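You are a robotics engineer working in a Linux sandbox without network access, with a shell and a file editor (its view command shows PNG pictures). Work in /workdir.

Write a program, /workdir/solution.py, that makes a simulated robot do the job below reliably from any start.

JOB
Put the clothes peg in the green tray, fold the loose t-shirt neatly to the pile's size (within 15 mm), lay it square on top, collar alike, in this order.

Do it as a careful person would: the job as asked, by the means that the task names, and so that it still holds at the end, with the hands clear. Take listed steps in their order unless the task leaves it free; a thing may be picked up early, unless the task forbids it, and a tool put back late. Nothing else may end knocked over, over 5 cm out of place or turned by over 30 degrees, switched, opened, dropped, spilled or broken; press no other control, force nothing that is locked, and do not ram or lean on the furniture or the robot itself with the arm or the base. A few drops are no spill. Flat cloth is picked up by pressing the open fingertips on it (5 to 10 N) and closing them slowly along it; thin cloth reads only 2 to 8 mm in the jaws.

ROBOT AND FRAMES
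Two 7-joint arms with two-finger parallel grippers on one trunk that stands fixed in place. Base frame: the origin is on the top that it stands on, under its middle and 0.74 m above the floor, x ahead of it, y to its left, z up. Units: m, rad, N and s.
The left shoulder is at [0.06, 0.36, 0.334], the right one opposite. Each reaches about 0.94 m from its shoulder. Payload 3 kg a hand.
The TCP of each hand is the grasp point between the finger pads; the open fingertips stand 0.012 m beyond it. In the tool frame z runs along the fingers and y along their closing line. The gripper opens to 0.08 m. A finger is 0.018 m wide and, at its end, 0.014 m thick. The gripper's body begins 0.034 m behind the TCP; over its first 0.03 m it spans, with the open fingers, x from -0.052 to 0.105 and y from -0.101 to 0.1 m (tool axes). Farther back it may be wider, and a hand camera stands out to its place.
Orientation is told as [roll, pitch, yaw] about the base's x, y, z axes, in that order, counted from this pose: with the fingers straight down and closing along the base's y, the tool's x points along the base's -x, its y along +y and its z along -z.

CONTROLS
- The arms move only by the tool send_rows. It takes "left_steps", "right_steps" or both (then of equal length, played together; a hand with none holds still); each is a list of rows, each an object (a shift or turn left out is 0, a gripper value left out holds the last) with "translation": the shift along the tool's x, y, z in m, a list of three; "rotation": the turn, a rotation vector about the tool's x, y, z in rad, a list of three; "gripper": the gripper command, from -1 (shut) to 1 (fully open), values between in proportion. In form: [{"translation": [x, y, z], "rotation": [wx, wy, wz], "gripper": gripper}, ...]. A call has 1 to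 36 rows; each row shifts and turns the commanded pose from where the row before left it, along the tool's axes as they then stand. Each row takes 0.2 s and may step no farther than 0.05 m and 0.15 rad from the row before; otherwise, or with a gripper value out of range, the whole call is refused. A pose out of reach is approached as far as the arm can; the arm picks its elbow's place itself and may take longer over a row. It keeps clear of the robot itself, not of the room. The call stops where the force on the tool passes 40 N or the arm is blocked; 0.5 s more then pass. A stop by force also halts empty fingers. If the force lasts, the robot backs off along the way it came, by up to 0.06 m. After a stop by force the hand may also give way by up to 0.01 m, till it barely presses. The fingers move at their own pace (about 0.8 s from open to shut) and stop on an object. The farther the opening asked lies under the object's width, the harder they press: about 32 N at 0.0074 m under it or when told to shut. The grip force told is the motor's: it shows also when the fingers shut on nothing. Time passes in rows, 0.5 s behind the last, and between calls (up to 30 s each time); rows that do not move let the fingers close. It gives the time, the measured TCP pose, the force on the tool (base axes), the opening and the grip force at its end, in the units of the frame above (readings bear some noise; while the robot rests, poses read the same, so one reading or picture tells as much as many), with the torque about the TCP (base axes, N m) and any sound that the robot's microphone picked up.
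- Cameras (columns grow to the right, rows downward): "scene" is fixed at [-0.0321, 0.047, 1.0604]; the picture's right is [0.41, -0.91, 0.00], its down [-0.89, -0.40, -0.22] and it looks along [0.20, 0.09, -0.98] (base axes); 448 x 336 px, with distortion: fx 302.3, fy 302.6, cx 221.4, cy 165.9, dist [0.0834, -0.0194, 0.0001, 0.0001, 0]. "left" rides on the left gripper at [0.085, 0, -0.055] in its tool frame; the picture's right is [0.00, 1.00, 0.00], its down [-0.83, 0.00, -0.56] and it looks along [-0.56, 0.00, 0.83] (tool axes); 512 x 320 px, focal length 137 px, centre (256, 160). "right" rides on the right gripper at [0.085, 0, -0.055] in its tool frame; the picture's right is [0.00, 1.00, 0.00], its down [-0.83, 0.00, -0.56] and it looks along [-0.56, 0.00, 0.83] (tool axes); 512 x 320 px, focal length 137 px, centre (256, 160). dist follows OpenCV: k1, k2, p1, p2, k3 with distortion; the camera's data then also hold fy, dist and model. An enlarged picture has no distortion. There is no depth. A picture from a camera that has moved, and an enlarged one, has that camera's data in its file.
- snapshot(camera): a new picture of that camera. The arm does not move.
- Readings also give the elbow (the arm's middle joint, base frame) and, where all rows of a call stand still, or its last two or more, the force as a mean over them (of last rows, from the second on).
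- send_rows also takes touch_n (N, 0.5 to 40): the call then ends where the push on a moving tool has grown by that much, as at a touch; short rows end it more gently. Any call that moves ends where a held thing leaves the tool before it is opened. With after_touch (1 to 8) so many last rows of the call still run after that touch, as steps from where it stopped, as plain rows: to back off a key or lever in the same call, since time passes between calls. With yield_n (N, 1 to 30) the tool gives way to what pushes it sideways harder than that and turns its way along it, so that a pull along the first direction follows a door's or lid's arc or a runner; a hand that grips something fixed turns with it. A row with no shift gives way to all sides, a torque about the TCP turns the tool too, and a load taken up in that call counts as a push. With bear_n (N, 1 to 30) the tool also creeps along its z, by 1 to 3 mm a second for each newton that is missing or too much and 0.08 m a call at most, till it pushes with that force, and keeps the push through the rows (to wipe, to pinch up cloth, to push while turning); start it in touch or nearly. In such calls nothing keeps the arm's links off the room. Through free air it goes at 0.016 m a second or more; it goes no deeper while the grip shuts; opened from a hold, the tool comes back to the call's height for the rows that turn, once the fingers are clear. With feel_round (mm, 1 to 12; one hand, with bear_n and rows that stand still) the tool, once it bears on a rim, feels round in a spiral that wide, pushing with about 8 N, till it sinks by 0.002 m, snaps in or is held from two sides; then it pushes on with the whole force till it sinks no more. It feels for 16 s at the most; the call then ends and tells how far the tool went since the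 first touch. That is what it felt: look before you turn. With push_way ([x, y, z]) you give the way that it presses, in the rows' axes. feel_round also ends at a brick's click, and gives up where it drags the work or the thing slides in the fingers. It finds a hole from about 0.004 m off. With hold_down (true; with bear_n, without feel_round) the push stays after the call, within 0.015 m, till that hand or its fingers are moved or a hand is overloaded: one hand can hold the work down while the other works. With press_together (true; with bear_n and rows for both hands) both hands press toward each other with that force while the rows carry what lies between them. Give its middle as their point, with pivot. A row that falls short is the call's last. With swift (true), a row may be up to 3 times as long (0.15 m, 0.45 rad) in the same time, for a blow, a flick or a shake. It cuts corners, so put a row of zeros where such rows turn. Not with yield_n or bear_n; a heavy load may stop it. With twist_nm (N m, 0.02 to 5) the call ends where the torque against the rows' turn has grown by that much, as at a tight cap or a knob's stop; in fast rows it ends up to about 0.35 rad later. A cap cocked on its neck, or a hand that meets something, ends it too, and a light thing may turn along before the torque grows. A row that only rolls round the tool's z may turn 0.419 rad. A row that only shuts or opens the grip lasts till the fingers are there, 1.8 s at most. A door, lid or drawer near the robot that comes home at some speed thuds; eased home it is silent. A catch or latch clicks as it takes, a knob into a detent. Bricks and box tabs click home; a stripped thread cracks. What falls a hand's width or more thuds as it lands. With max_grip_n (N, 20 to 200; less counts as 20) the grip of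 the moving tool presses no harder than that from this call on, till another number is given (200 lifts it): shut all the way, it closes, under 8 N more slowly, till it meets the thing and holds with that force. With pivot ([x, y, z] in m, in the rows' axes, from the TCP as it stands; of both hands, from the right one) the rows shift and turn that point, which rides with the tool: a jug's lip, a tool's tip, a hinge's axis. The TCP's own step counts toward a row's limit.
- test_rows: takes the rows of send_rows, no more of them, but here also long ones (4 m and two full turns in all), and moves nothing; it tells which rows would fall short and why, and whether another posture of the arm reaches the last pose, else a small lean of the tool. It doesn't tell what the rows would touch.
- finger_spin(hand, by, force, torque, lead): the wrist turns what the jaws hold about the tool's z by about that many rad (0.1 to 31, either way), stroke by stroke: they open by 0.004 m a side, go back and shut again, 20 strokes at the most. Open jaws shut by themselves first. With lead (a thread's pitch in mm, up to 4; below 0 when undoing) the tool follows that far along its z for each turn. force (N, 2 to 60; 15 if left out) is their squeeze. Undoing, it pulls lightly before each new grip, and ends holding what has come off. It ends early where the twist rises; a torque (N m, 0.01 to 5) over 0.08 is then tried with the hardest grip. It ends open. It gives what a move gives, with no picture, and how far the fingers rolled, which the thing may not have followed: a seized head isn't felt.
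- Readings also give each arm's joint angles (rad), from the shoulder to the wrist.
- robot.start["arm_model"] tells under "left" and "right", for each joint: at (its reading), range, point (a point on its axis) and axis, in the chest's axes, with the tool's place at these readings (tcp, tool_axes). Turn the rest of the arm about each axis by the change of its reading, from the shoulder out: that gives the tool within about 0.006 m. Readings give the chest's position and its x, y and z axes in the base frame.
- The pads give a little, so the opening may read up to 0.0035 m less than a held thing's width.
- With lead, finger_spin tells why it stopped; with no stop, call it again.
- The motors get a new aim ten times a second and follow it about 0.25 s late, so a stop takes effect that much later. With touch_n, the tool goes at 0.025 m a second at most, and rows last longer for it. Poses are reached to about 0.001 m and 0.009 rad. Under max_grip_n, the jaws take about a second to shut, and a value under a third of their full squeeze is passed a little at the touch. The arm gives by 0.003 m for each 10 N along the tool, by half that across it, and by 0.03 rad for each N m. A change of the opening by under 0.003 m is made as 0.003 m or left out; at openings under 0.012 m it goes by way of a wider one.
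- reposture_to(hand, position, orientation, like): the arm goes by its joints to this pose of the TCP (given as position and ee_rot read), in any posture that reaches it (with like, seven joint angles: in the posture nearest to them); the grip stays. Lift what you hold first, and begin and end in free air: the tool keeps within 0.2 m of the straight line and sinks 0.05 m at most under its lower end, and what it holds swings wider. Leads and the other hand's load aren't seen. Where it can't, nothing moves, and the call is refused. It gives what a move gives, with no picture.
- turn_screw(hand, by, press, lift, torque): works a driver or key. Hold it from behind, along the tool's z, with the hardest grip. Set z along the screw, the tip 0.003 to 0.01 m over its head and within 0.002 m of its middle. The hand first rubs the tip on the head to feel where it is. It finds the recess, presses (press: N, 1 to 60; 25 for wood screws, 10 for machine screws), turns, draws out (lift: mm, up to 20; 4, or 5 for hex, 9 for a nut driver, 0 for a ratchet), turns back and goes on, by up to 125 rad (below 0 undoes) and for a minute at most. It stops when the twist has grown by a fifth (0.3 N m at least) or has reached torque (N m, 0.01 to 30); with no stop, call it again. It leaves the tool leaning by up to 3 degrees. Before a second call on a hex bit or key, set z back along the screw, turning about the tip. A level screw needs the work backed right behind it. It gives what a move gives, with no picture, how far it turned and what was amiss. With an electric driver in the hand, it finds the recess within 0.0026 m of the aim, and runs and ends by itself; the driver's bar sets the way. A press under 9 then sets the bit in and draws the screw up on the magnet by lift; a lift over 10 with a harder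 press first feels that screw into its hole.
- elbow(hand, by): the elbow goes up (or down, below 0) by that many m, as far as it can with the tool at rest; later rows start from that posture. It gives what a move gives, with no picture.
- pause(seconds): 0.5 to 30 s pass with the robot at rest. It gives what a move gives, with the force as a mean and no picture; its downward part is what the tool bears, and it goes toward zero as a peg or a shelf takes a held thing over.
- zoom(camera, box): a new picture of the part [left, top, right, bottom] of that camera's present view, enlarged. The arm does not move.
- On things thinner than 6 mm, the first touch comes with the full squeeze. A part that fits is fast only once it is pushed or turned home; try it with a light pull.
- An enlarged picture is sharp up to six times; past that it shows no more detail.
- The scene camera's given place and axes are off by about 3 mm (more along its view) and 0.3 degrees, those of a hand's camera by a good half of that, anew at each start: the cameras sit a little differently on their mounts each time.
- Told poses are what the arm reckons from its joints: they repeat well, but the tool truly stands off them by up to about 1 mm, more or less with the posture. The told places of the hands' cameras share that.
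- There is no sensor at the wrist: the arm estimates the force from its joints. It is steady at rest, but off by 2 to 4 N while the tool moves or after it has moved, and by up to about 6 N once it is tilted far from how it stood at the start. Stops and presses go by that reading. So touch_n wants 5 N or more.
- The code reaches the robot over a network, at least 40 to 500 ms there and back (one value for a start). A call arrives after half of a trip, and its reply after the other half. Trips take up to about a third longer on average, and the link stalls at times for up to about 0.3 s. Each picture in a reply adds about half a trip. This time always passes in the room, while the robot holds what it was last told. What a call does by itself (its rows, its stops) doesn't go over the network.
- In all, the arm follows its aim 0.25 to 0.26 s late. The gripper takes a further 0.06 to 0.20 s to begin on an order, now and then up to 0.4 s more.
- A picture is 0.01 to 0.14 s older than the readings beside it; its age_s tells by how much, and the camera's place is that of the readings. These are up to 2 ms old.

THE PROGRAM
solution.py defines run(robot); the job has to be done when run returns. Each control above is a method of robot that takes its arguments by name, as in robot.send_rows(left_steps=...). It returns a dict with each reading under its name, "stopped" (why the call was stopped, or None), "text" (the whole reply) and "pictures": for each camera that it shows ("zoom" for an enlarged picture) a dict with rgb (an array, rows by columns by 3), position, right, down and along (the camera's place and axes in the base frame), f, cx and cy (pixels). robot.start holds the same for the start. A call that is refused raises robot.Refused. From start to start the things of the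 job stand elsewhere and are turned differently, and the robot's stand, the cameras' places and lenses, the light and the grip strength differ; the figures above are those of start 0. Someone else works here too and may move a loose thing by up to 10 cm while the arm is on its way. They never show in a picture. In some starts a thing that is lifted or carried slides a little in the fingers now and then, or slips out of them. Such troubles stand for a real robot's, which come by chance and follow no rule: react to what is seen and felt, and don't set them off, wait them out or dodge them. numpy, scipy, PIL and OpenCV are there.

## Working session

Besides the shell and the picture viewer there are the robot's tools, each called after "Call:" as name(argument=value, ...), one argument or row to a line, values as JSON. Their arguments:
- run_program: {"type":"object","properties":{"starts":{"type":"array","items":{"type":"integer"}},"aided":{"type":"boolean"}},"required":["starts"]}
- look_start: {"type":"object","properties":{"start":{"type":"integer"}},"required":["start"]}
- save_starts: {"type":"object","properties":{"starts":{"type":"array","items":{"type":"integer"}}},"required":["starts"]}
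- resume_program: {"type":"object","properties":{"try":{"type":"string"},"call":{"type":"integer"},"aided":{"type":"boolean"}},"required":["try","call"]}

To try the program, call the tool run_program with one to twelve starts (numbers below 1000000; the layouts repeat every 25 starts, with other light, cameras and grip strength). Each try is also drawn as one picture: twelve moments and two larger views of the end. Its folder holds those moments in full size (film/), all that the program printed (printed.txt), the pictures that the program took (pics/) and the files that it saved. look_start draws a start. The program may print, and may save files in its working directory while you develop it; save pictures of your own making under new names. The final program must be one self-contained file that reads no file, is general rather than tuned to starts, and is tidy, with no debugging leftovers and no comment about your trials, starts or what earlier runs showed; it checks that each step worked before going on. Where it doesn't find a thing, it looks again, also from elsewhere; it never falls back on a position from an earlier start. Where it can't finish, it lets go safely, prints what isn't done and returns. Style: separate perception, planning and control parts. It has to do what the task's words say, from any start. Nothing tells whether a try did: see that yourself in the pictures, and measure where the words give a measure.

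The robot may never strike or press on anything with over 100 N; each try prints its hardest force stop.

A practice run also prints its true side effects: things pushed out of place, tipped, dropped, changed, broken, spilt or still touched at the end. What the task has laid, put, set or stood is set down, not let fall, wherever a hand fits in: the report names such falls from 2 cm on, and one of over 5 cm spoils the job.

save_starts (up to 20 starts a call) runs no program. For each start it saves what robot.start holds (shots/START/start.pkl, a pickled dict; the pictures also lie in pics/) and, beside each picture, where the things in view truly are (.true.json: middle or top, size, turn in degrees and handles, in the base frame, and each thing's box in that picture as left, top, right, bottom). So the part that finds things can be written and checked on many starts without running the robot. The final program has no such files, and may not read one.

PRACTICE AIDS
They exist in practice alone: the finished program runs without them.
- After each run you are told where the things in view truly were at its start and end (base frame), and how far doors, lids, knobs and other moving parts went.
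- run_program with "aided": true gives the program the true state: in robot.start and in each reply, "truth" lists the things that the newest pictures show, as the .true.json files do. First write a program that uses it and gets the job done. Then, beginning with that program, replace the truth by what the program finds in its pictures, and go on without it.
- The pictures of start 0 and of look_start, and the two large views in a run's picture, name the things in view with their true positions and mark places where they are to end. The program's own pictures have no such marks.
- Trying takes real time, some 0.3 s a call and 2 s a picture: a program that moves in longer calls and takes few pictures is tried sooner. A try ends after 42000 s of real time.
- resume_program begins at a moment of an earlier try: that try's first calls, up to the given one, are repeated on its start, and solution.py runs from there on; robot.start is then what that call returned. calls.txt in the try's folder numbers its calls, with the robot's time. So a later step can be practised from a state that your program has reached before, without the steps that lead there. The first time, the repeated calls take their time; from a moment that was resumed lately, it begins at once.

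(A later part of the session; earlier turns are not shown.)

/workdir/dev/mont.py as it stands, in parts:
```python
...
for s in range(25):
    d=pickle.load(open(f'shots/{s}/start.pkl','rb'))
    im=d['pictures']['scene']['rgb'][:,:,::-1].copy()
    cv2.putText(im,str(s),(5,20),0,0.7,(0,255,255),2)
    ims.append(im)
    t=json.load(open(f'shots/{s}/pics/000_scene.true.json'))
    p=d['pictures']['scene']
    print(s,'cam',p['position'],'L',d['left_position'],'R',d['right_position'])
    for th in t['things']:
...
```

View /workdir/dev/m0.png

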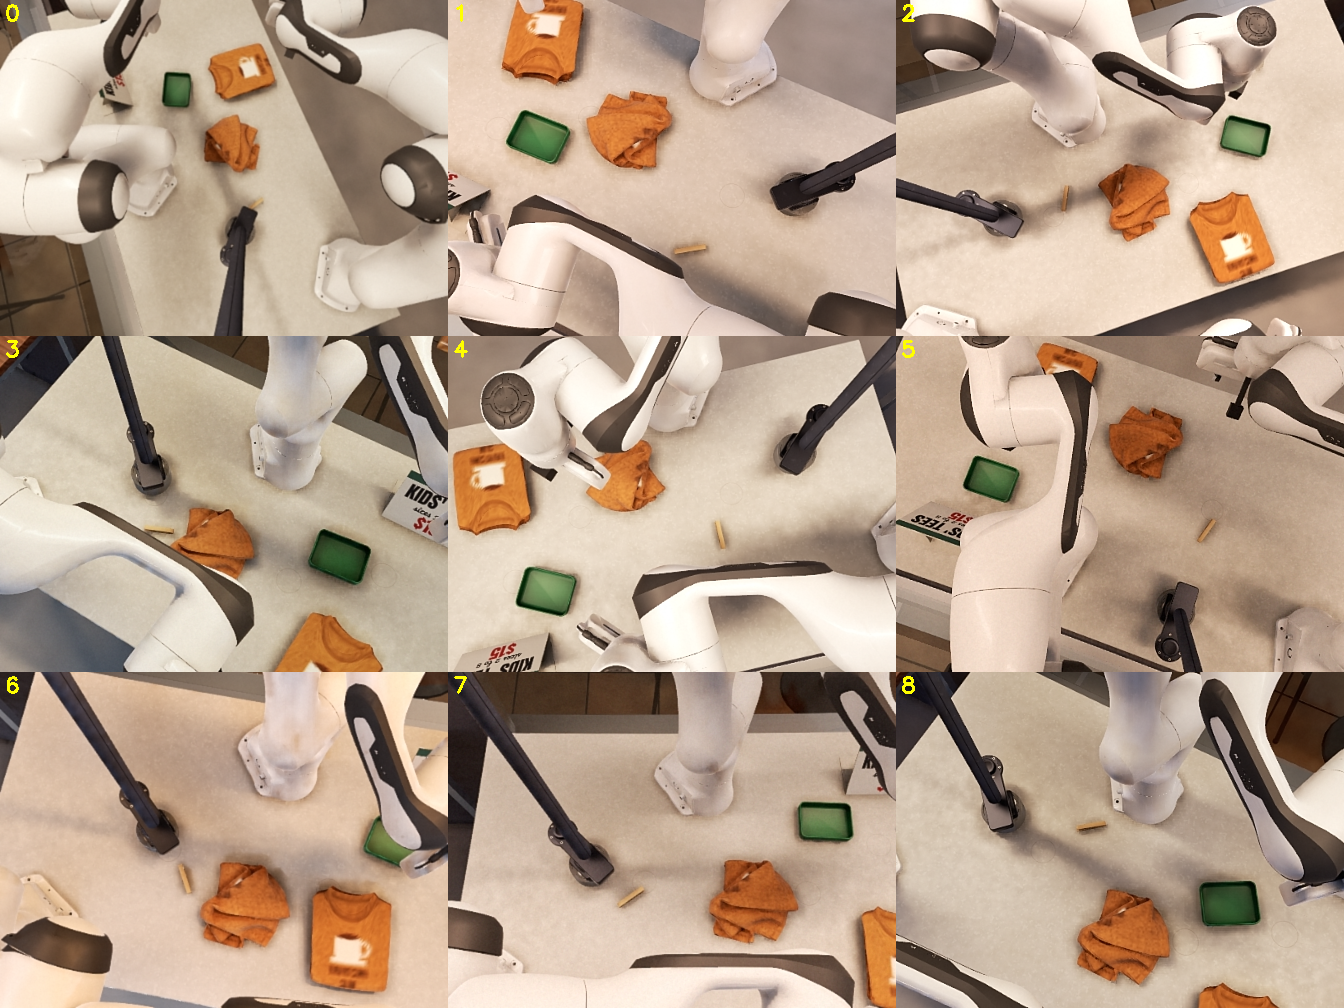

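View /workdir/dev/m9.png

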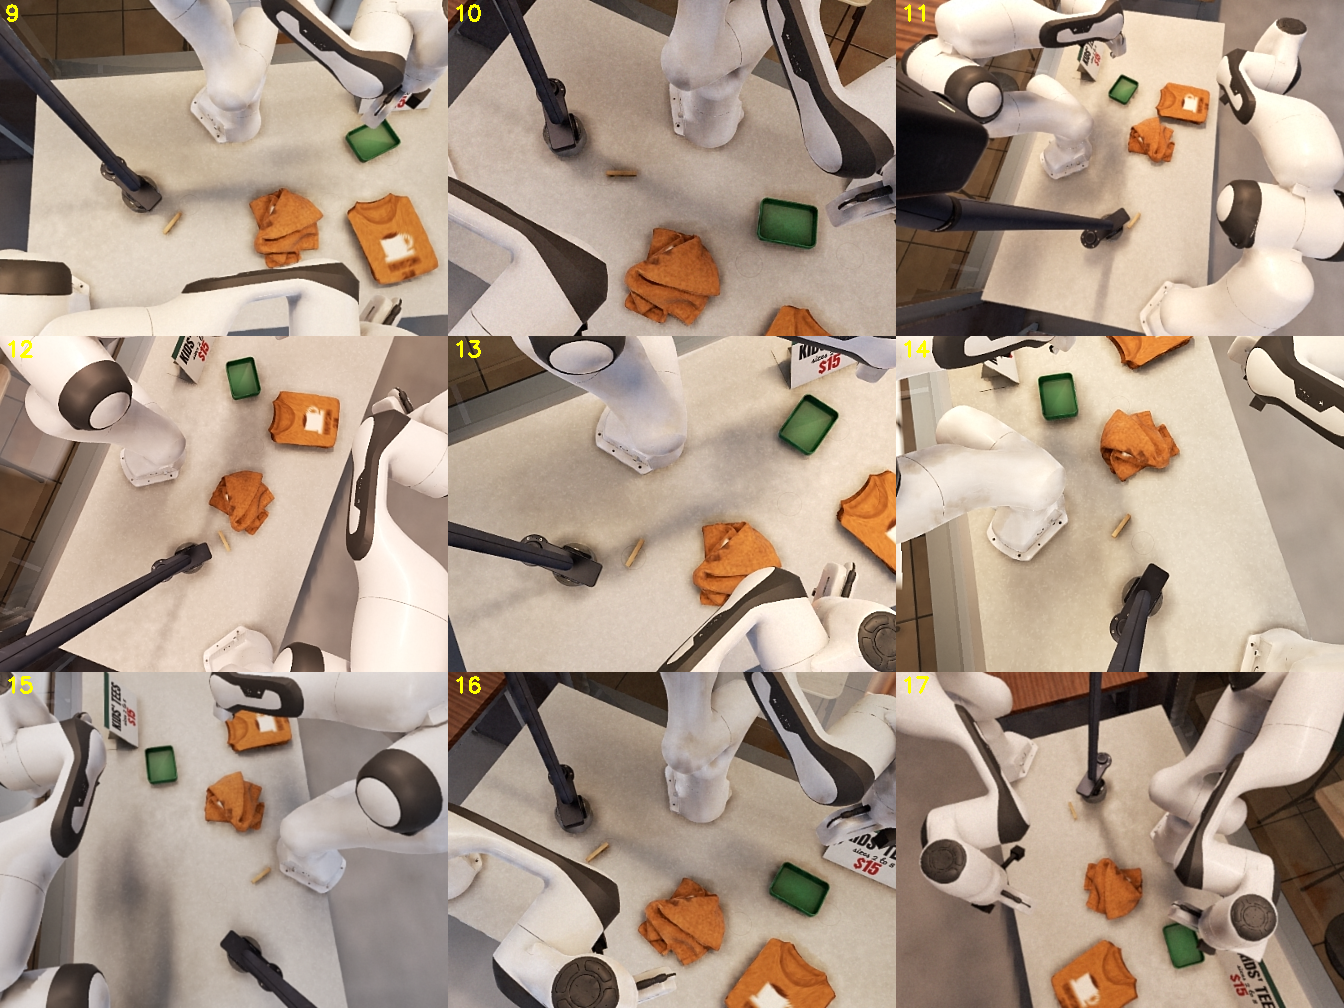

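View /workdir/dev/m18.png

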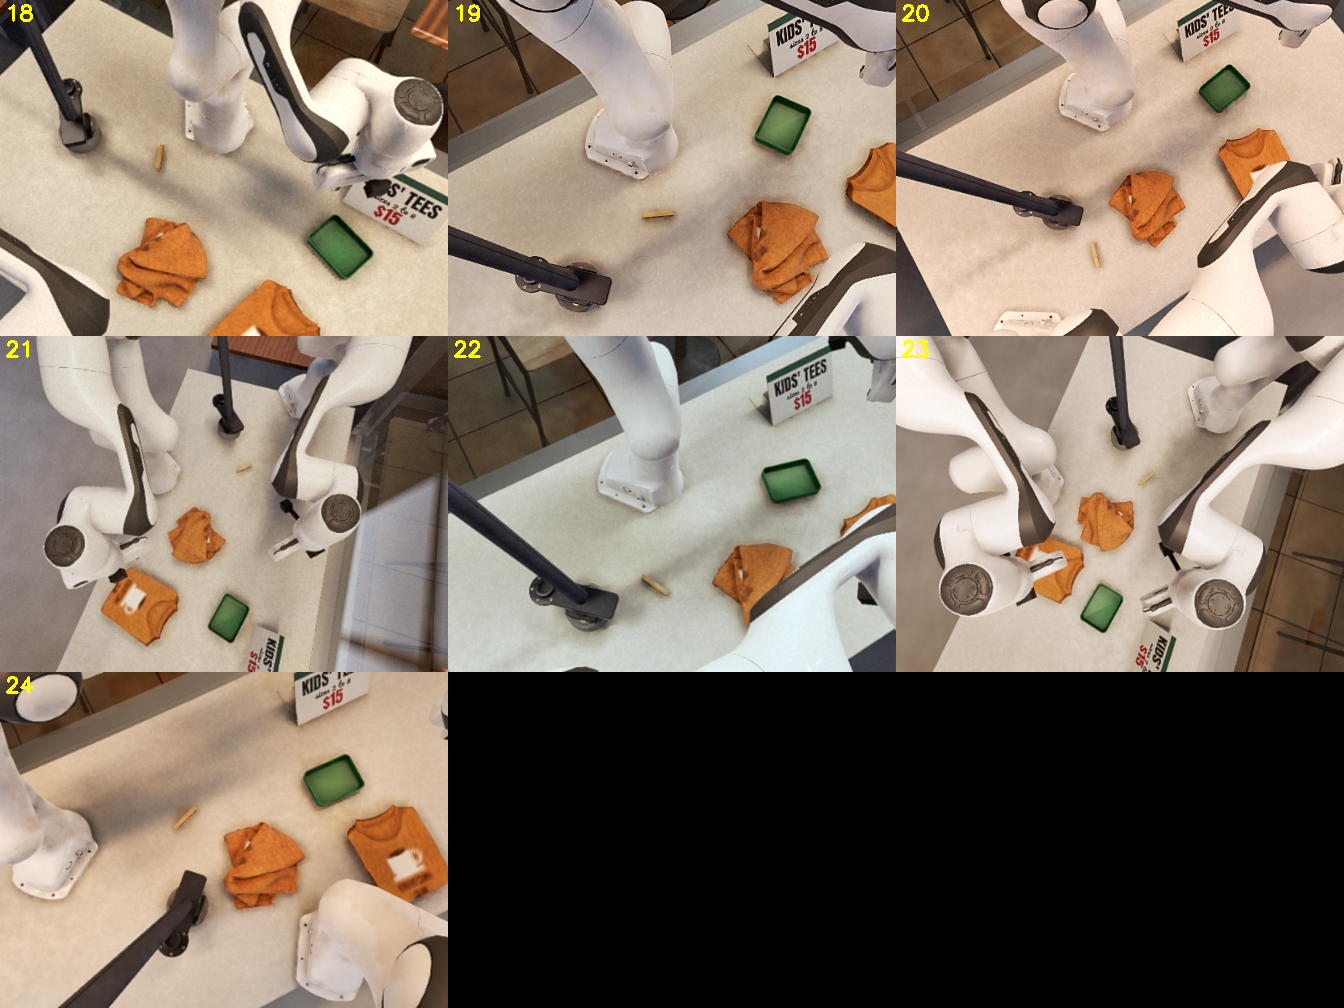

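```bash
cd /workdir; cat > dev/util.py <<'E'
import pickle, numpy as np, cv2, json
def project(p, P):
    P=np.asarray(P,float)
    d=P-np.asarray(p['position'])
    z=d@np.asarray(p['along']); x=d@np.asarray(p['right'])/z; y=d@np.asarray(p['down'])/z
    if p.get('dist') is not None:
        k1,k2,p1,p2,k3=p['dist']; r2=x*x+y*y; s=1+k1*r2+k2*r2*r2+k3*r2**3
        x,y=x*s+2*p1*x*y+p2*(r2+2*x*x), y*s+p1*(r2+2*y*y)+2*p2*x*y
        z=np.where(r2>2.0,-1,z)
    u=p['cx']+p['f']*x; v=p['cy']+p.get('fy',p['f'])*y
    return np.where(z>0,u,-1e4),np.where(z>0,v,-1e4)
def topview(p,x0=-0.4,x1=1.0,y0=-0.9,y1=0.9,res=0.002,z=0):
    xs=np.arange(x1,x0,-res); ys=np.arange(y1,y0,-res)
    X,Y=np.meshgrid(xs,ys,indexing='ij')
    u,v=project(p,np.stack([X,Y,np.full_like(X,z)],-1))
    return cv2.remap(p['rgb'],u.astype('f4'),v.astype('f4'),cv2.INTER_CUBIC)
def loadpic(path):
    p=json.load(open(path.replace('.png','.json'))); p['rgb']=cv2.imread(path)[:,:,::-1].copy(); return p
def grid(ims,n):
    h=max(i.shape[0] for i in ims); w=max(i.shape[1] for i in ims)
    ims=[np.pad(i,((0,h-i.shape[0]),(0,w-i.shape[1]),(0,0))) for i in ims]
    ims=ims+[np.zeros_like(ims[0])]*((-len(ims))%n)
    return np.vstack([np.hstack(ims[i:i+n]) for i in range(0,len(ims),n)])
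E
cat > dev/t1.py <<'E'
import sys; sys.path.insert(0,'dev')
from util import *
ims=[]
for s in [0,11,17,5,21,23]:
    d=pickle.load(open(f'shots/{s}/start.pkl','rb'))
    im=topview(d['pictures']['scene'],-0.6,1.1,-1.1,1.1,0.004)[:,:,::-1].copy()
    for x in np.arange(-0.6,1.1,0.2):
        for y in np.arange(-1.0,1.1,0.2):
            cv2.circle(im,(int((1.1-y)/.004),int((1.1-x)/.004)),1 if abs(x)+abs(y)>.01 else 4,(255,0,0),-1)
    cv2.putText(im,str(s),(5,20),0,0.7,(0,255,255),2)
    ims.append(im)
cv2.imwrite('dev/a.png',grid(ims,3))
for s in range(25):
    t=json.load(open(f'shots/{s}/pics/000_scene.true.json'))
    for th in t['things']:
        if th['name']=='orange t-shirt':
            c=np.array(th['centre'])[:2]; oc=np.array(th['own_corners'])[:,:2]-c; n=np.array(th['neck'])[:2]-c
            a=np.arctan2(oc[3,1],oc[3,0]); R=np.array([[np.cos(a),np.sin(a)],[-np.sin(a),np.cos(a)]])
            print(s,round(np.degrees(a)),(oc@R.T).round(3).ravel(),(R@n).round(3))
E
python3 dev/t1.py
```

```text
0 -117 [-0.004  0.055  0.004 -0.006 -0.069 -0.009  0.123 -0.   ] [ 0.017 -0.055]
1 -159 [-0.005  0.055  0.003 -0.006 -0.07  -0.009  0.123 -0.   ] [ 0.016 -0.055]
2 -76 [-0.003  0.055  0.005 -0.005 -0.069 -0.008  0.123  0.   ] [ 0.016 -0.055]
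3 -71 [-0.004  0.055  0.004 -0.006 -0.07  -0.009  0.123  0.   ] [ 0.016 -0.056]
4 -159 [-0.004  0.055  0.004 -0.006 -0.07  -0.009  0.123 -0.   ] [ 0.017 -0.055]
5 -42 [-0.004  0.056  0.004 -0.006 -0.07  -0.008  0.123  0.   ] [ 0.017 -0.055]
6 -89 [-0.004  0.055  0.004 -0.006 -0.069 -0.008  0.123  0.   ] [ 0.017 -0.055]
7 -97 [-0.004  0.056  0.004 -0.006 -0.07  -0.008  0.123 -0.   ] [ 0.016 -0.055]
8 -80 [-0.005  0.056  0.004 -0.006 -0.07  -0.009  0.123 -0.   ] [ 0.017 -0.056]
9 -76 [-0.004  0.056  0.005 -0.006 -0.069 -0.009  0.124  0.   ] [ 0.017 -0.056]
10 -78 [-0.004  0.055  0.004 -0.006 -0.069 -0.009  0.124  0.   ] [ 0.017 -0.056]
11 -90 [-0.003  0.055  0.004 -0.006 -0.069 -0.009  0.123 -0.   ] [ 0.016 -0.056]
12 -100 [-0.004  0.056  0.004 -0.005 -0.07  -0.008  0.123 -0.   ] [ 0.017 -0.055]
13 -111 [-0.004  0.055  0.004 -0.006 -0.07  -0.008  0.123  0.   ] [ 0.017 -0.056]
14 -70 [-0.003  0.055  0.004 -0.006 -0.069 -0.009  0.123  0.   ] [ 0.017 -0.056]
15 170 [-0.004  0.055  0.004 -0.006 -0.07  -0.009  0.123 -0.   ] [ 0.016 -0.055]
16 -101 [-0.003  0.055  0.004 -0.006 -0.07  -0.009  0.123 -0.   ] [ 0.017 -0.056]
17 -111 [-0.004  0.055  0.004 -0.006 -0.069 -0.009  0.124  0.   ] [ 0.017 -0.056]
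18 -73 [-0.004  0.056  0.005 -0.006 -0.069 -0.008  0.123  0.   ] [ 0.017 -0.055]
19 -82 [-0.004  0.055  0.003 -0.006 -0.07  -0.008  0.123  0.   ] [ 0.016 -0.056]
20 -71 [-0.004  0.055  0.004 -0.007 -0.07  -0.009  0.123 -0.   ] [ 0.017 -0.056]
21 152 [-0.003  0.056  0.004 -0.006 -0.07  -0.008  0.123 -0.   ] [ 0.015 -0.055]
22 -69 [-0.004  0.055  0.003 -0.005 -0.071 -0.009  0.123 -0.   ] [ 0.016 -0.055]
23 -159 [-0.003  0.056  0.004 -0.006 -0.069 -0.008  0.123  0.   ] [ 0.016 -0.055]
24 168 [-0.004  0.055  0.004 -0.005 -0.07  -0.008  0.123 -0.   ] [ 0.016 -0.055]
```

View /workdir/dev/a.png

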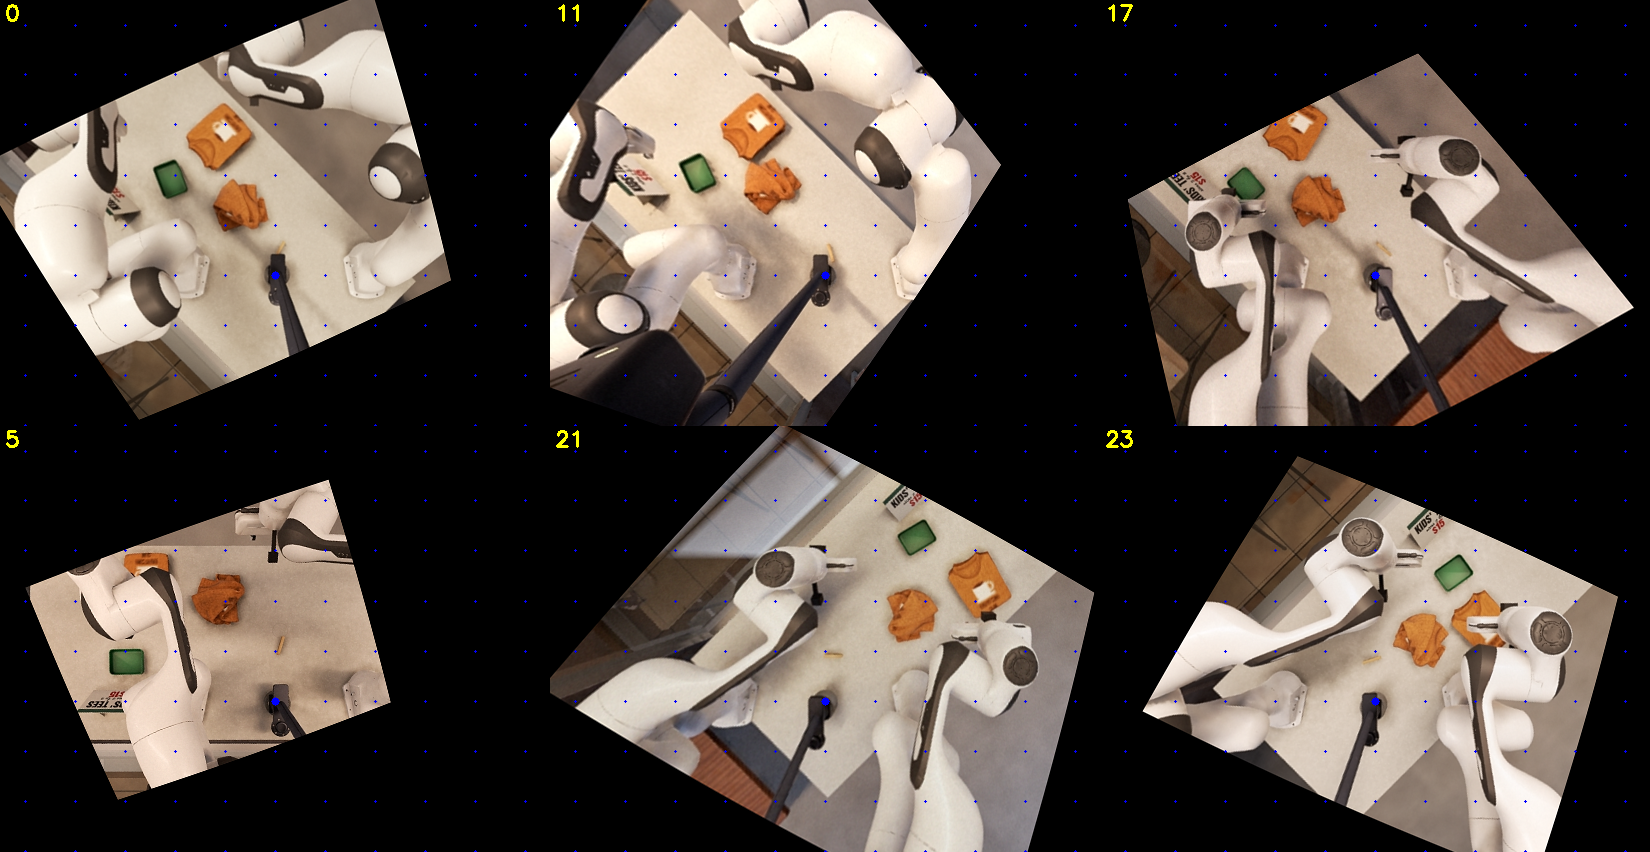

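```bash
cd /workdir; which gcc g++ cc clang rustc; python3 -m pip list 2>/dev/null; cat > dev/base.py <<'E'
import time, pickle, os, sys
import numpy as np, cv2
from scipy.spatial.transform import Rotation as Rot
R0=np.diag([-1.,1,-1])
def rpy(r,p,y): return Rot.from_euler('xyz',[r,p,y]).as_matrix()@R0
def to_rpy(R): return Rot.from_matrix(R@R0).as_euler('xyz')
class Bot:
    def __init__(s,robot):
        s.r=robot; s.last=robot.start; s.n=0
    def pose(s,h): return np.array(s.last[h+'_position'],float), rpy(*s.last[h+'_ee_rot'])
    def call(s,name,**k):
        t=time.time(); r=getattr(s.r,name)(**k); s.n+=1
        if 'left_position' in r: s.last=r
        print(f'#{s.n} {name} real {time.time()-t:.1f}s t={r.get("time_s")} stop={r.get("stopped")} pics={list(r.get("pictures",{}))}',
              *[f'\n    {h} p={r.get(h+"_position")} rot={r.get(h+"_ee_rot")} F={r.get(h+"_force")} w={r.get(h+"_gripper_width")} g={r.get(h+"_grasp_force")}' for h in ('left','right') if name not in ('zoom','snapshot')],flush=True)
        return r
    def rows(s,h,path,grip=None):
        p,R=s.pose(h); out=[]
        for q,Q in path:
            row={'translation':[float(v) for v in R.T@(q-p)],'rotation':[float(v) for v in Rot.from_matrix(R.T@Q).as_rotvec()]}
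            if grip is not None: row['gripper']=grip
            out.append(row); p,R=q,Q
        return out
    def move(s,goals,step=0.04,turn=0.12,grip=None,**k):
        n=1; segs={}
        for h,(q,Q) in goals.items():
            p,R=s.pose(h); q=p if q is None else np.array(q,float); Q=R if Q is None else Q
            w=Rot.from_matrix(R.T@Q).as_rotvec()
            n=max(n,int(np.ceil(np.linalg.norm(q-p)/step)),int(np.ceil(np.linalg.norm(w)/turn))); segs[h]=(p,R,q,w)
        rows={h:s.rows(h,[(p+(q-p)*i/n,R@Rot.from_rotvec(w*i/n).as_matrix()) for i in range(1,n+1)],grip) for h,(p,R,q,w) in segs.items()}
        for i in range(0,n,36):
            r=s.call('send_rows',**{h+'_steps':v[i:i+36] for h,v in rows.items()},**k)
            if r['stopped']: break
        return r
    def grip(s,hs,g,**k):
        return s.call('send_rows',**{h+'_steps':[{'gripper':g}] for h in hs},**k)
def cloth(r):
    for t in (r.get('truth') or []):
        if isinstance(t,dict) and t.get('name')=='orange t-shirt': return t
E
cat dev/base.py > solution.py; cat >> solution.py <<'E'
def run(robot):
    print(os.getcwd(), os.listdir('.'), os.path.exists('/workdir/dev/base.py'), os.cpu_count())
    print([m for m in dir(robot) if not m.startswith('_')])
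    b=Bot(robot)
    print(robot.start['truth'])
    r=b.move({'right':([0.45,-0.35,0.35],None),'left':([0.4,0.55,0.36],None)})
    print(r['text']); print(r.keys())
    r=b.call('snapshot',camera='scene'); print(r['text'])
    r=b.call('zoom',camera='scene',box=[185,105,285,180]); print(r['text'])
    p=r['pictures']['zoom']; print({k:(v if k!='rgb' else v.shape) for k,v in p.items()})
    r=b.call('zoom',camera='scene',box=[190,35,290,110])
    r=b.move({'left':([0.27,0.15,0.25],rpy(0,0,-0.6))})
    r=b.move({'left':([0.27,0.15,0.08],None)})
    r=b.move({'left':([0.27,0.15,0.02],None)},step=0.02)
    r=b.grip(['left'],-1)
    r=b.move({'left':([0.32,0.15,0.5],None)})
    print(cloth(r))
    r=b.call('snapshot',camera='scene')
    r=b.call('snapshot',camera='right')
    r=b.call('pause',seconds=2)
    print(r['text'])
E
```

```text
which: no gcc in (/usr/local/sbin:/usr/local/bin:/usr/sbin:/usr/bin:/sbin:/bin)
which: no g++ in (/usr/local/sbin:/usr/local/bin:/usr/sbin:/usr/bin:/sbin:/bin)
which: no cc in (/usr/local/sbin:/usr/local/bin:/usr/sbin:/usr/bin:/sbin:/bin)
which: no clang in (/usr/local/sbin:/usr/local/bin:/usr/sbin:/usr/bin:/sbin:/bin)
which: no rustc in (/usr/local/sbin:/usr/local/bin:/usr/sbin:/usr/bin:/sbin:/bin)
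```

Call:
run_program(
  starts=[0],
  aided=true,
)

```text
start 0: the program ran to its end; ended at 19 s after 12 calls; force stops 0; side effects: stall tee is still touched; picture: runs/004_start0/film.png
truly, at the start (base frame, m): clothes peg middle [0.101, -0.012, 0.007], turned -30.0 degrees; green tray top [0.377, 0.42, 0.004], turned 111.0 degrees; orange t-shirt middle [0.269, 0.153, 0.022], its own corners (two of the hem, then the upper outer ends) [[0.32, 0.132, 0.003], [0.262, 0.152, 0.002], [0.292, 0.219, 0.001], [0.214, 0.043, 0.002]], the middle of its top edge [0.212, 0.163, 0.002], 22% lying open; folded orange t-shirt middle [0.539, 0.228, 0.031], turned 42.0 degrees; folded orange t-shirt middle [0.54, 0.243, 0.01], turned 39.0 degrees; green tray middle [0.377, 0.42, 0.014], turned 21.0 degrees; price sign middle [0.291, 0.657, 0.067], turned 45.0 degrees
truly, at the end (base frame, m): clothes peg middle [0.101, -0.012, 0.007], turned -30.0 degrees; green tray top [0.377, 0.42, 0.004], turned 111.0 degrees; orange t-shirt middle [0.321, 0.157, 0.448], its own corners (two of the hem, then the upper outer ends) [[0.361, 0.122, 0.466], [0.318, 0.151, 0.462], [0.357, 0.192, 0.32], [0.321, 0.121, 0.366]], the middle of its top edge [0.272, 0.211, 0.389], 13% lying open
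, -0.3497, 0.3494] rot=[0.0, 0.0, 0.0] F=[0.1, 1.5, 1.1] w=0.08 g=0.1
#6 send_rows real 5.8s t=8.2 stop=None pics=[] 
    left p=[0.2693, 0.1479, 0.0798] rot=[0.002, 0.0, -0.604] F=[-0.2, -0.5, -0.2] w=0.08 g=0.0 
    right p=[0.45, -0.3496, 0.3493] rot=[0.0, 0.0, 0.0] F=[0.0, 1.7, 1.7] w=0.08 g=0.1
#7 send_rows real 30.0s t=9.8 stop=None pics=[] 
    left p=[0.2708, 0.1492, 0.0245] rot=[0.0, -0.005, -0.602] F=[-0.1, -3.0, 18.8] w=0.08 g=0.0 
    right p=[0.4499, -0.3496, 0.3494] rot=[0.0, 0.0, 0.0] F=[0.3, 1.2, 1.5] w=0.08 g=0.2
#8 send_rows real 74.7s t=12.4 stop=None pics=[] 
    left p=[0.27, 0.1493, 0.0243] rot=[-0.002, 0.0, -0.601] F=[-0.3, -1.9, 16.6] w=0.0143 g=31.3 
    right p=[0.4498, -0.3496, 0.3494] rot=[0.0, 0.0, 0.0] F=[0.1, 1.3, 1.5] w=0.08 g=0.0
#9 send_rows real 61.0s t=16.5 stop=None pics=[] 
    left p=[0.319, 0.1493, 0.4958] rot=[0.005, 0.004, -0.602] F=[-0.4, 0.1, -1.8] w=0.0135 g=28.3 
    right p=[0.4499, -0.3496, 0.3493] rot=[0.0, 0.0, 0.0] F=[-0.2, -0.3, 1.5] w=0.08 g=0.0
{'name': 'orange t-shirt', 'centre': [0.32, 0.157, 0.448], 'corners': [[0.232, 0.186, 0.41], [0.368, 0.086, 0.422], [0.406, 0.169, 0.467], [0.286, 0.235, 0.362]], 'top_z': 0.516, 'own_corners': [[0.36, 0.122, 0.466], [0.317, 0.151, 0.463], [0.354, 0.193, 0.32], [0.319, 0.122, 0.366]], 'lies_open': 0.13, 'neck': [0.271, 0.212, 0.39]}
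#10 snapshot real 1.6s t=None stop=None pics=['scene']
#11 snapshot real 2.1s t=None stop=None pics=['right']
#12 pause real 40.8s t=19.3 stop=None pics=[] 
    left p=[0.3199, 0.1498, 0.4958] rot=[0.002, -0.003, -0.602] F=[-0.4, 0.3, -1.0] w=0.0135 g=28.4 
    right p=[0.4499, -0.3496, 0.3493] rot=[0.0, 0.0, 0.0] F=[-0.1, -0.3, 1.5] w=0.08 g=0.1
time_s: 19.3
left_position: [0.3199, 0.1498, 0.4958]
left_ee_rot: [0.002, -0.003, -0.602]
left_force: [-0.4, 0.3, -1.0]
left_mean force: [-0.39, 0.24, -1.0]
left_wrist_torque: [-0.05, -0.01, -0.05]
left_gripper_width: 0.0135
left_grasp_force: 28.4
left_joint angles: [0.009, -0.803, 0.433, 2.281, 0.307, 1.609, -0.269]
left_elbow: [-0.1149, 0.3271, 0.6082]
right_position: [0.4499, -0.3496, 0.3493]
right_ee_rot: [0.0, 0.0, 0.0]
right_force: [-0.1, -0.3, 1.5]
right_mean force: [-0.18, -0.29, 1.41]
right_wrist_torque: [0.13, -0.04, -0.05]
right_gripper_width: 0.08
right_grasp_force: 0.1
right_joint angles: [0.307, -0.518, -0.255, 2.524, -0.138, 1.126, 0.145]
right_elbow: [-0.0169, -0.4058, 0.648]
chest position: [0.0001, -0.0, 0.334]
chest axes: [[1.0, 0.0, 0.0], [0.0, 1.0, 0.0], [0.0, 0.0, 1.0]]
```

```bash
cd /workdir; ls -R runs/004_start0; head -c 5000 runs/004_start0/printed.txt; cat runs/004_start0/calls.txt
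```

```text
runs/004_start0:
calls.txt
film
film.png
pics
printed.txt
solution.py

runs/004_start0/film:
00_0s.png
01_0s.png
02_3s.png
03_3s.png
04_10s.png
05_10s.png
06_16s.png
07_16s.png
08_17s.png
09_17s.png
10_19s.png
11_19s.png

runs/004_start0/pics:
000_left.json
000_left.png
000_right.json
000_right.png
000_scene.json
000_scene.png
002_scene.json
002_scene.png
003_zoom.json
003_zoom.png
004_zoom.json
004_zoom.png
012_scene.json
012_scene.png
013_right.json
013_right.png
/workdir/runs/004_start0 ['.link', 'solution.py', 'printed.txt', 'pics'] True 2
['Refused', 'start']
[{'name': 'clothes peg', 'centre': [0.101, -0.012, 0.007], 'size': [0.074, 0.011, 0.017], 'yaw': -30.0, 'tilt': 2, 'foot_top_z': [-0.002, 0.017]}, {'name': 'green tray', 'top': [0.377, 0.42, 0.004], 'size': [0.084, 0.114], 'yaw': 111.0}, {'name': 'orange t-shirt', 'centre': [0.269, 0.153, 0.022], 'corners': [[0.221, 0.034, 0.005], [0.356, 0.083, 0.015], [0.336, 0.22, 0.017], [0.174, 0.21, 0.011]], 'top_z': 0.065, 'own_corners': [[0.32, 0.132, 0.003], [0.262, 0.152, 0.002], [0.292, 0.219, 0.001], [0.214, 0.043, 0.002]], 'lies_open': 0.22, 'neck': [0.212, 0.163, 0.002]}, {'name': 'folded orange t-shirt', 'centre': [0.539, 0.228, 0.031], 'size': [0.189, 0.229, 0.021], 'yaw': 42.0, 'tilt': 0, 'foot_top_z': [0.021, 0.042]}, {'name': 'folded orange t-shirt', 'centre': [0.54, 0.243, 0.01], 'size': [0.189, 0.229, 0.021], 'yaw': 39.0, 'tilt': 0, 'foot_top_z': [-0.002, 0.022]}, {'name': 'green tray', 'centre': [0.377, 0.42, 0.014], 'size': [0.13, 0.1, 0.028], 'yaw': 21.0, 'tilt': 0, 'foot_top_z': [0.0, 0.028]}, {'name': 'price sign', 'centre': [0.291, 0.657, 0.067], 'size': [0.21, 0.117, 0.134], 'yaw': 45.0, 'tilt': 0, 'foot_top_z': [0.0, 0.134]}]
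#1 send_rows real 2.3s t=3.1 stop=None pics=[] 
    left p=[0.4001, 0.5499, 0.3596] rot=[0.0, 0.0, 0.0] F=[-0.3, 0.4, -1.4] w=0.08 g=0.1 
    right p=[0.4496, -0.35, 0.3495] rot=[0.002, 0.0, 0.0] F=[0.0, 1.8, 1.3] w=0.08 g=0.0
time_s: 3.1
left_position: [0.4001, 0.5499, 0.3596]
left_ee_rot: [0.0, 0.0, 0.0]
left_force: [-0.3, 0.4, -1.4]
left_wrist_torque: [0.03, 0.01, -0.02]
left_gripper_width: 0.08
left_grasp_force: 0.1
left_joint angles: [-0.424, -0.511, -0.077, 2.506, -0.042, 1.147, -0.475]
left_elbow: [-0.018, 0.332, 0.6498]
right_position: [0.4496, -0.35, 0.3495]
right_ee_rot: [0.002, 0.0, 0.0]
right_force: [0.0, 1.8, 1.3]
right_wrist_torque: [-0.08, -0.03, -0.14]
right_gripper_width: 0.08
right_grasp_force: 0.0
right_joint angles: [0.307, -0.52, -0.257, 2.525, -0.138, 1.124, 0.143]
right_elbow: [-0.0169, -0.4058, 0.648]
left joints allow a turn about the tool's z of: [4.014, -3.491]
right joints allow a turn about the tool's z of: [2.094, -4.538]
chest position: [0.0001, -0.0, 0.334]
chest axes: [[1.0, -0.0002, 0.0], [0.0002, 1.0, 0.0], [0.0, 0.0, 1.0]]
dict_keys(['stopped', 'text', 'time_s', 'left_position', 'left_ee_rot', 'left_force', 'left_wrist_torque', 'left_gripper_width', 'left_grasp_force', 'left_joint angles', 'left_elbow', 'right_position', 'right_ee_rot', 'right_force', 'right_wrist_torque', 'right_gripper_width', 'right_grasp_force', 'right_joint angles', 'right_elbow', "left joints allow a turn about the tool's z of", "right joints allow a turn about the tool's z of", 'chest position', 'chest axes', 'truth', 'pictures'])
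#2 snapshot real 0.5s t=None stop=None pics=['scene']
taken
#3 zoom real 0.4s t=None stop=None pics=['zoom']
4.45 times; it has an f, cx and cy of its own
{'position': array([-0.0321,  0.047 ,  1.0604]), 'right': array([ 0.4076, -0.9131,  0.    ]), 'down': array([-0.8914, -0.398 , -0.2167]), 'along': array([ 0.1979,  0.0883, -0.9762]), 'f': 1345.7, 'cx': 163.8, 'cy': 269.9, 'age_s': 0.107, 'rgb': (333, 448, 3)}
#4 zoom real 0.4s t=None stop=None pics=['zoom']
#5 send_rows real 2.4s t=6.3 stop=None pics=[] 
    left p=[0.2692, 0.1507, 0.2494] rot=[0.011, 0.002, -0.602] F=[-0.3, 0.4, 0.5] w=0.08 g=0.0 
    right p=[0.4499, -0.3497, 0.3494] rot=[0.0, 0.0, 0.0] F=[0.1, 1.5, 1.1] w=0.08 g=0.1
#6 send_rows real 5.8s t=8.2 stop=None pics=[] 
    left p=[0.2693, 0.1479, 0.0798] rot=[0.002, 0.0, -0.604] F=[-0.2, -0.5, -0.2] w=0.08 g=0.0 
    right p=[0.45, -0.3496, 0.3493] rot=[0.0, 0.0, 0.0] F=[0.0, 1.7, 1.7] w=0.08 g=0.1
#7 send_rows real 30.0s t=9.8 stop=None pics=[] 
    left p=[0.2708, 0.1492, 0.0245] rot=[0.0, -0.005, -0.602] F=[-0.1, -3.0, 18.8] w=0.08 g=0.0 
    right p=[0.4499, -0.3496, 0.3494] rot=[0.0, 0.0, 0.0] F=[0.3, 1.2, 1.5] w=0.08 g=0.2
#8 send_rows real 74.7s t=12.4 stop=None pics=[] 
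    left p=[0.27, 0.1493, 0.0243] rot=[-0.002, 0.0, -0.601] F=[-0.3, -1.9, 16.6] w=0.0143 g=31.3 
    right p=[0.4498, -0.3496, 0.3494] rot=[0.0, 0.0, 0.0] F=[0.1, 1.3, 1.5] w=0.08 g=0.0
#9 send_rows real 61.0s t=16.5 stop=None pics=[] 
    left p=[0.319, 0.1493, 0.4958] rot=[0.005, 0.004, -0.602] F=[-0.4, 0.1, -1.8] w=0.0135 g=28.3 
    right p=[0.4499, -0.3496, 0.3493] rot=[0.0, 0.0, 0.0] F=[-0.2, -0.3, 1.5] w=0.08 g=0.0
{'name': 'orange t-shirt', 'centre': [0.32, 0.157, 0.448], 'corners': [[0.232, 0.186, 0.41], [0.368, 0.086, 0.422], [0.406, 0.169, 0.467], [0.286, 0.235, 0.362]], 'top_z': 0.516, 'own_corners': [[0.36, 0.122, 0.466], [0.317, 0.151, 0.463], [0.354, 0.193, 0.32], [0.319, 0.122, 0.366]], 'lies_open': 0.13, 'neck': [0.271, 0.212, 0.39]}
#10 snapshot real 1.6s t=None stop=None pics=['scene']
#11 snapshot real 2.1s t=None stop=None pics=['right']
#12 pause real 40.8s t=19.3 stop=None pics=[] 
    left p=[0.3199, 0.1498, 0.4958] rot=[0.001 3.1 s send_rows
2 3.2 s snapshot
3 3.3 s zoom
4 3.5 s zoom
5 6.3 s send_rows
6 8.2 s send_rows
7 9.8 s send_rows
8 12.4 s send_rows
9 16.5 s send_rows
10 16.6 s snapshot
11 16.7 s snapshot
12 19.3 s pause
```

View /workdir/runs/004_start0/film.png

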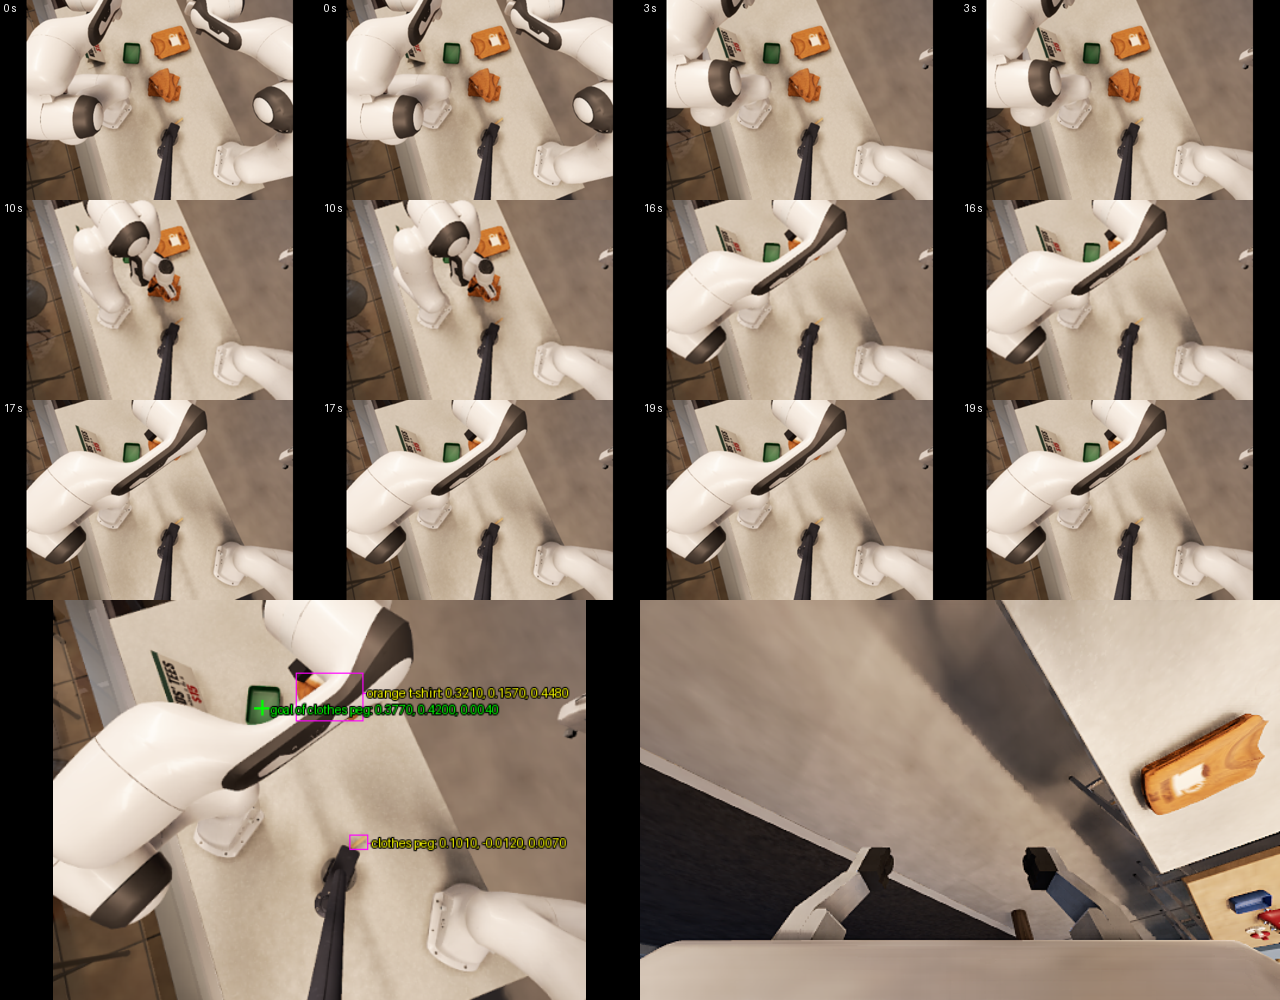

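```bash
cd /workdir; python3 -c "
import cv2,numpy as np
a=cv2.imread('runs/004_start0/pics/003_zoom.png');b=cv2.imread('runs/004_start0/pics/004_zoom.png')
cv2.imwrite('dev/a.png',cv2.resize(np.hstack([a,b]),None,fx=2,fy=2,interpolation=cv2.INTER_CUBIC))"
```

```text
(no output)
```

View /workdir/dev/a.png

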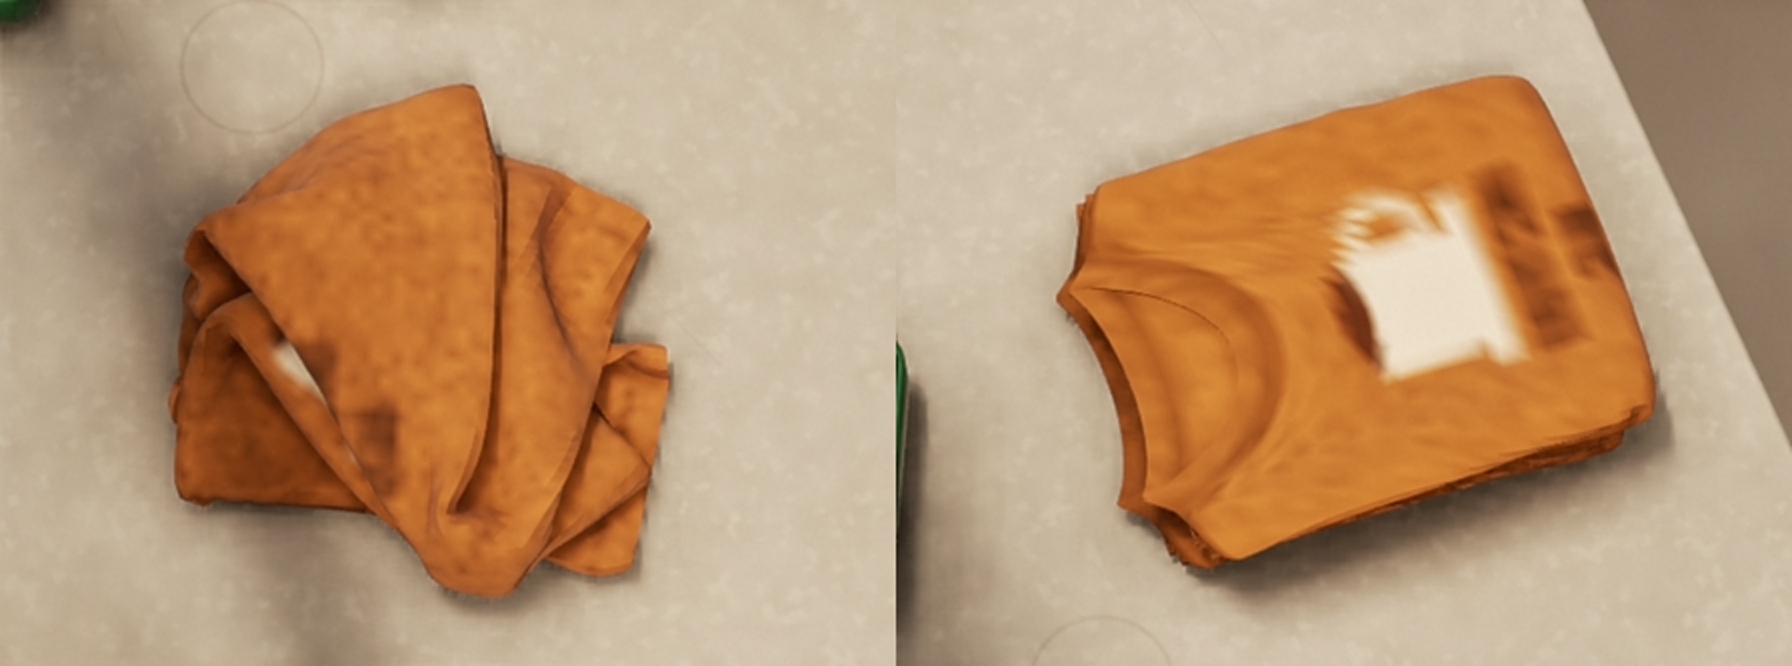

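```bash
cd /workdir; cat > dev/t2.py <<'E'
import sys; sys.path.insert(0,'dev')
from util import *
p=loadpic('runs/004_start0/pics/003_zoom.png')
t=json.load(open(f'shots/0/pics/000_scene.true.json'))['things'][2]
im=topview(p,0.12,0.42,0.0,0.3,0.0004,0.005)[:,:,::-1].copy()
for i,c in enumerate(t['own_corners']+[t['neck']]):
    q=(int((0.3-c[1])/.0004),int((0.42-c[0])/.0004)); cv2.circle(im,q,5,(255,0,0),-1); cv2.putText(im,str(i),q,0,1,(255,0,0),2)
cv2.imwrite('dev/a.png',im)
E
python3 dev/t2.py; python3 -c "
import importlib
for m in ['numba','torch','sklearn','matplotlib','skimage','mujoco','cffi','jax']:
    try: importlib.import_module(m); print(m,'ok')
    except Exception as e: print(m,'no')"; lscpu | head -20
```

```text
numba no
torch no
sklearn no
matplotlib no
skimage no
mujoco ok
cffi no
jax nobash: lscpu: command not found
```

View /workdir/dev/a.png

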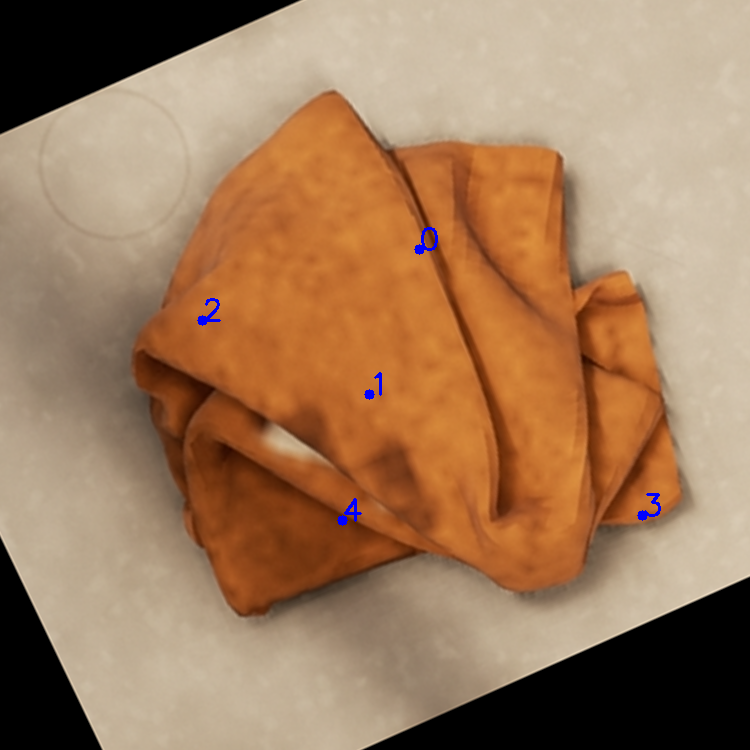

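```bash
cd /workdir; cat >> dev/base.py <<'E'
SH={'left':np.array([0.06,0.36,0.334]),'right':np.array([0.06,-0.36,0.334])}
def startno(): return int(os.getcwd().split('start')[-1].split('_')[0])
def heap_frame(t):
    c=np.array(t['centre'])[:2]; d=np.array(t['own_corners'][3])[:2]-c; a=np.arctan2(d[1],d[0])
    return c,a
def R2(a): return np.array([[np.cos(a),-np.sin(a)],[np.sin(a),np.cos(a)]])
def from0(t,xy):
    c,a=heap_frame(t); c0=np.array([0.269,0.153]); a0=np.arctan2(0.043-0.153,0.214-0.269)
    return c+R2(a-a0)@(np.array(xy)-c0), a-a0
def near_yaw(y,ref): return ref+(y-ref+np.pi/2)%np.pi-np.pi/2
def azim(h,xy): return np.arctan2(xy[1]-SH[h][1],xy[0]-SH[h][0])
def G(w): return float(np.clip(w/0.04-1,-1,1))
def pinch(b,hs,w,n=6,f=7):
    rows=[{'gripper':G(w)}]*3+[{'gripper':G(w*(1-i/n))} for i in range(1,n+1)]+[{'gripper':-1}]
    return b.call('send_rows',**{h+'_steps':rows for h in hs},bear_n=f)
def show(r):
    t=cloth(r)
    if t:
        oc=np.array(t['own_corners']); print('   cloth',t['own_corners'],'neck',t['neck'],'open',t['lies_open'],'top',t['top_z'],flush=True)
E
cat dev/base.py > solution.py; cat >> solution.py <<'E'
def run(robot):
    b=Bot(robot); s=startno(); t=cloth(robot.start); print('wall',time.time())
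    pts={5:((0.232,0.045),(0.22,0.032)),1:((0.345,0.092),(0.358,0.078)),4:((0.192,0.195),(0.176,0.202)),21:((0.365,0.166),(0.382,0.166))}[s]
    q,da=from0(t,pts[0]); tip,_=from0(t,pts[1]); d=tip-q
    h,o=('left','right') if s==5 else ('right','left'); sg=1 if h=='left' else -1
    yaw=near_yaw(np.arctan2(d[1],d[0]),azim(h,q))
    hang=np.array([0.36,0.08*sg,0.72]) if s==5 else np.array([0.40,-0.08,0.72])
    op=np.array([0.38,-0.36*sg,0.40])
    b.move({o:(op,rpy(0,-1.0,sg*1.5)),h:([*q,0.15],rpy(0,0,yaw))},grip=G(0.035))
    b.move({h:([*q,0.022 if s!=21 else 0.05],None)})
    r=pinch(b,[h],0.035); print(r['text'][:300]); show(r)
    r=b.move({h:([*q,0.25],None)}); show(r)
    b.call('snapshot',camera=o); b.call('snapshot',camera=h)
    r=b.move({h:(hang,rpy(0,-0.9,azim(h,hang)))}); show(r)
    r=b.call('snapshot',camera=o); show(r); b.call('snapshot',camera=h); b.call('snapshot',camera='scene')
    b.call('zoom',camera=o,box=[96,40,416,240])
    print('wall',time.time())
E
```

```text
(no output)
```

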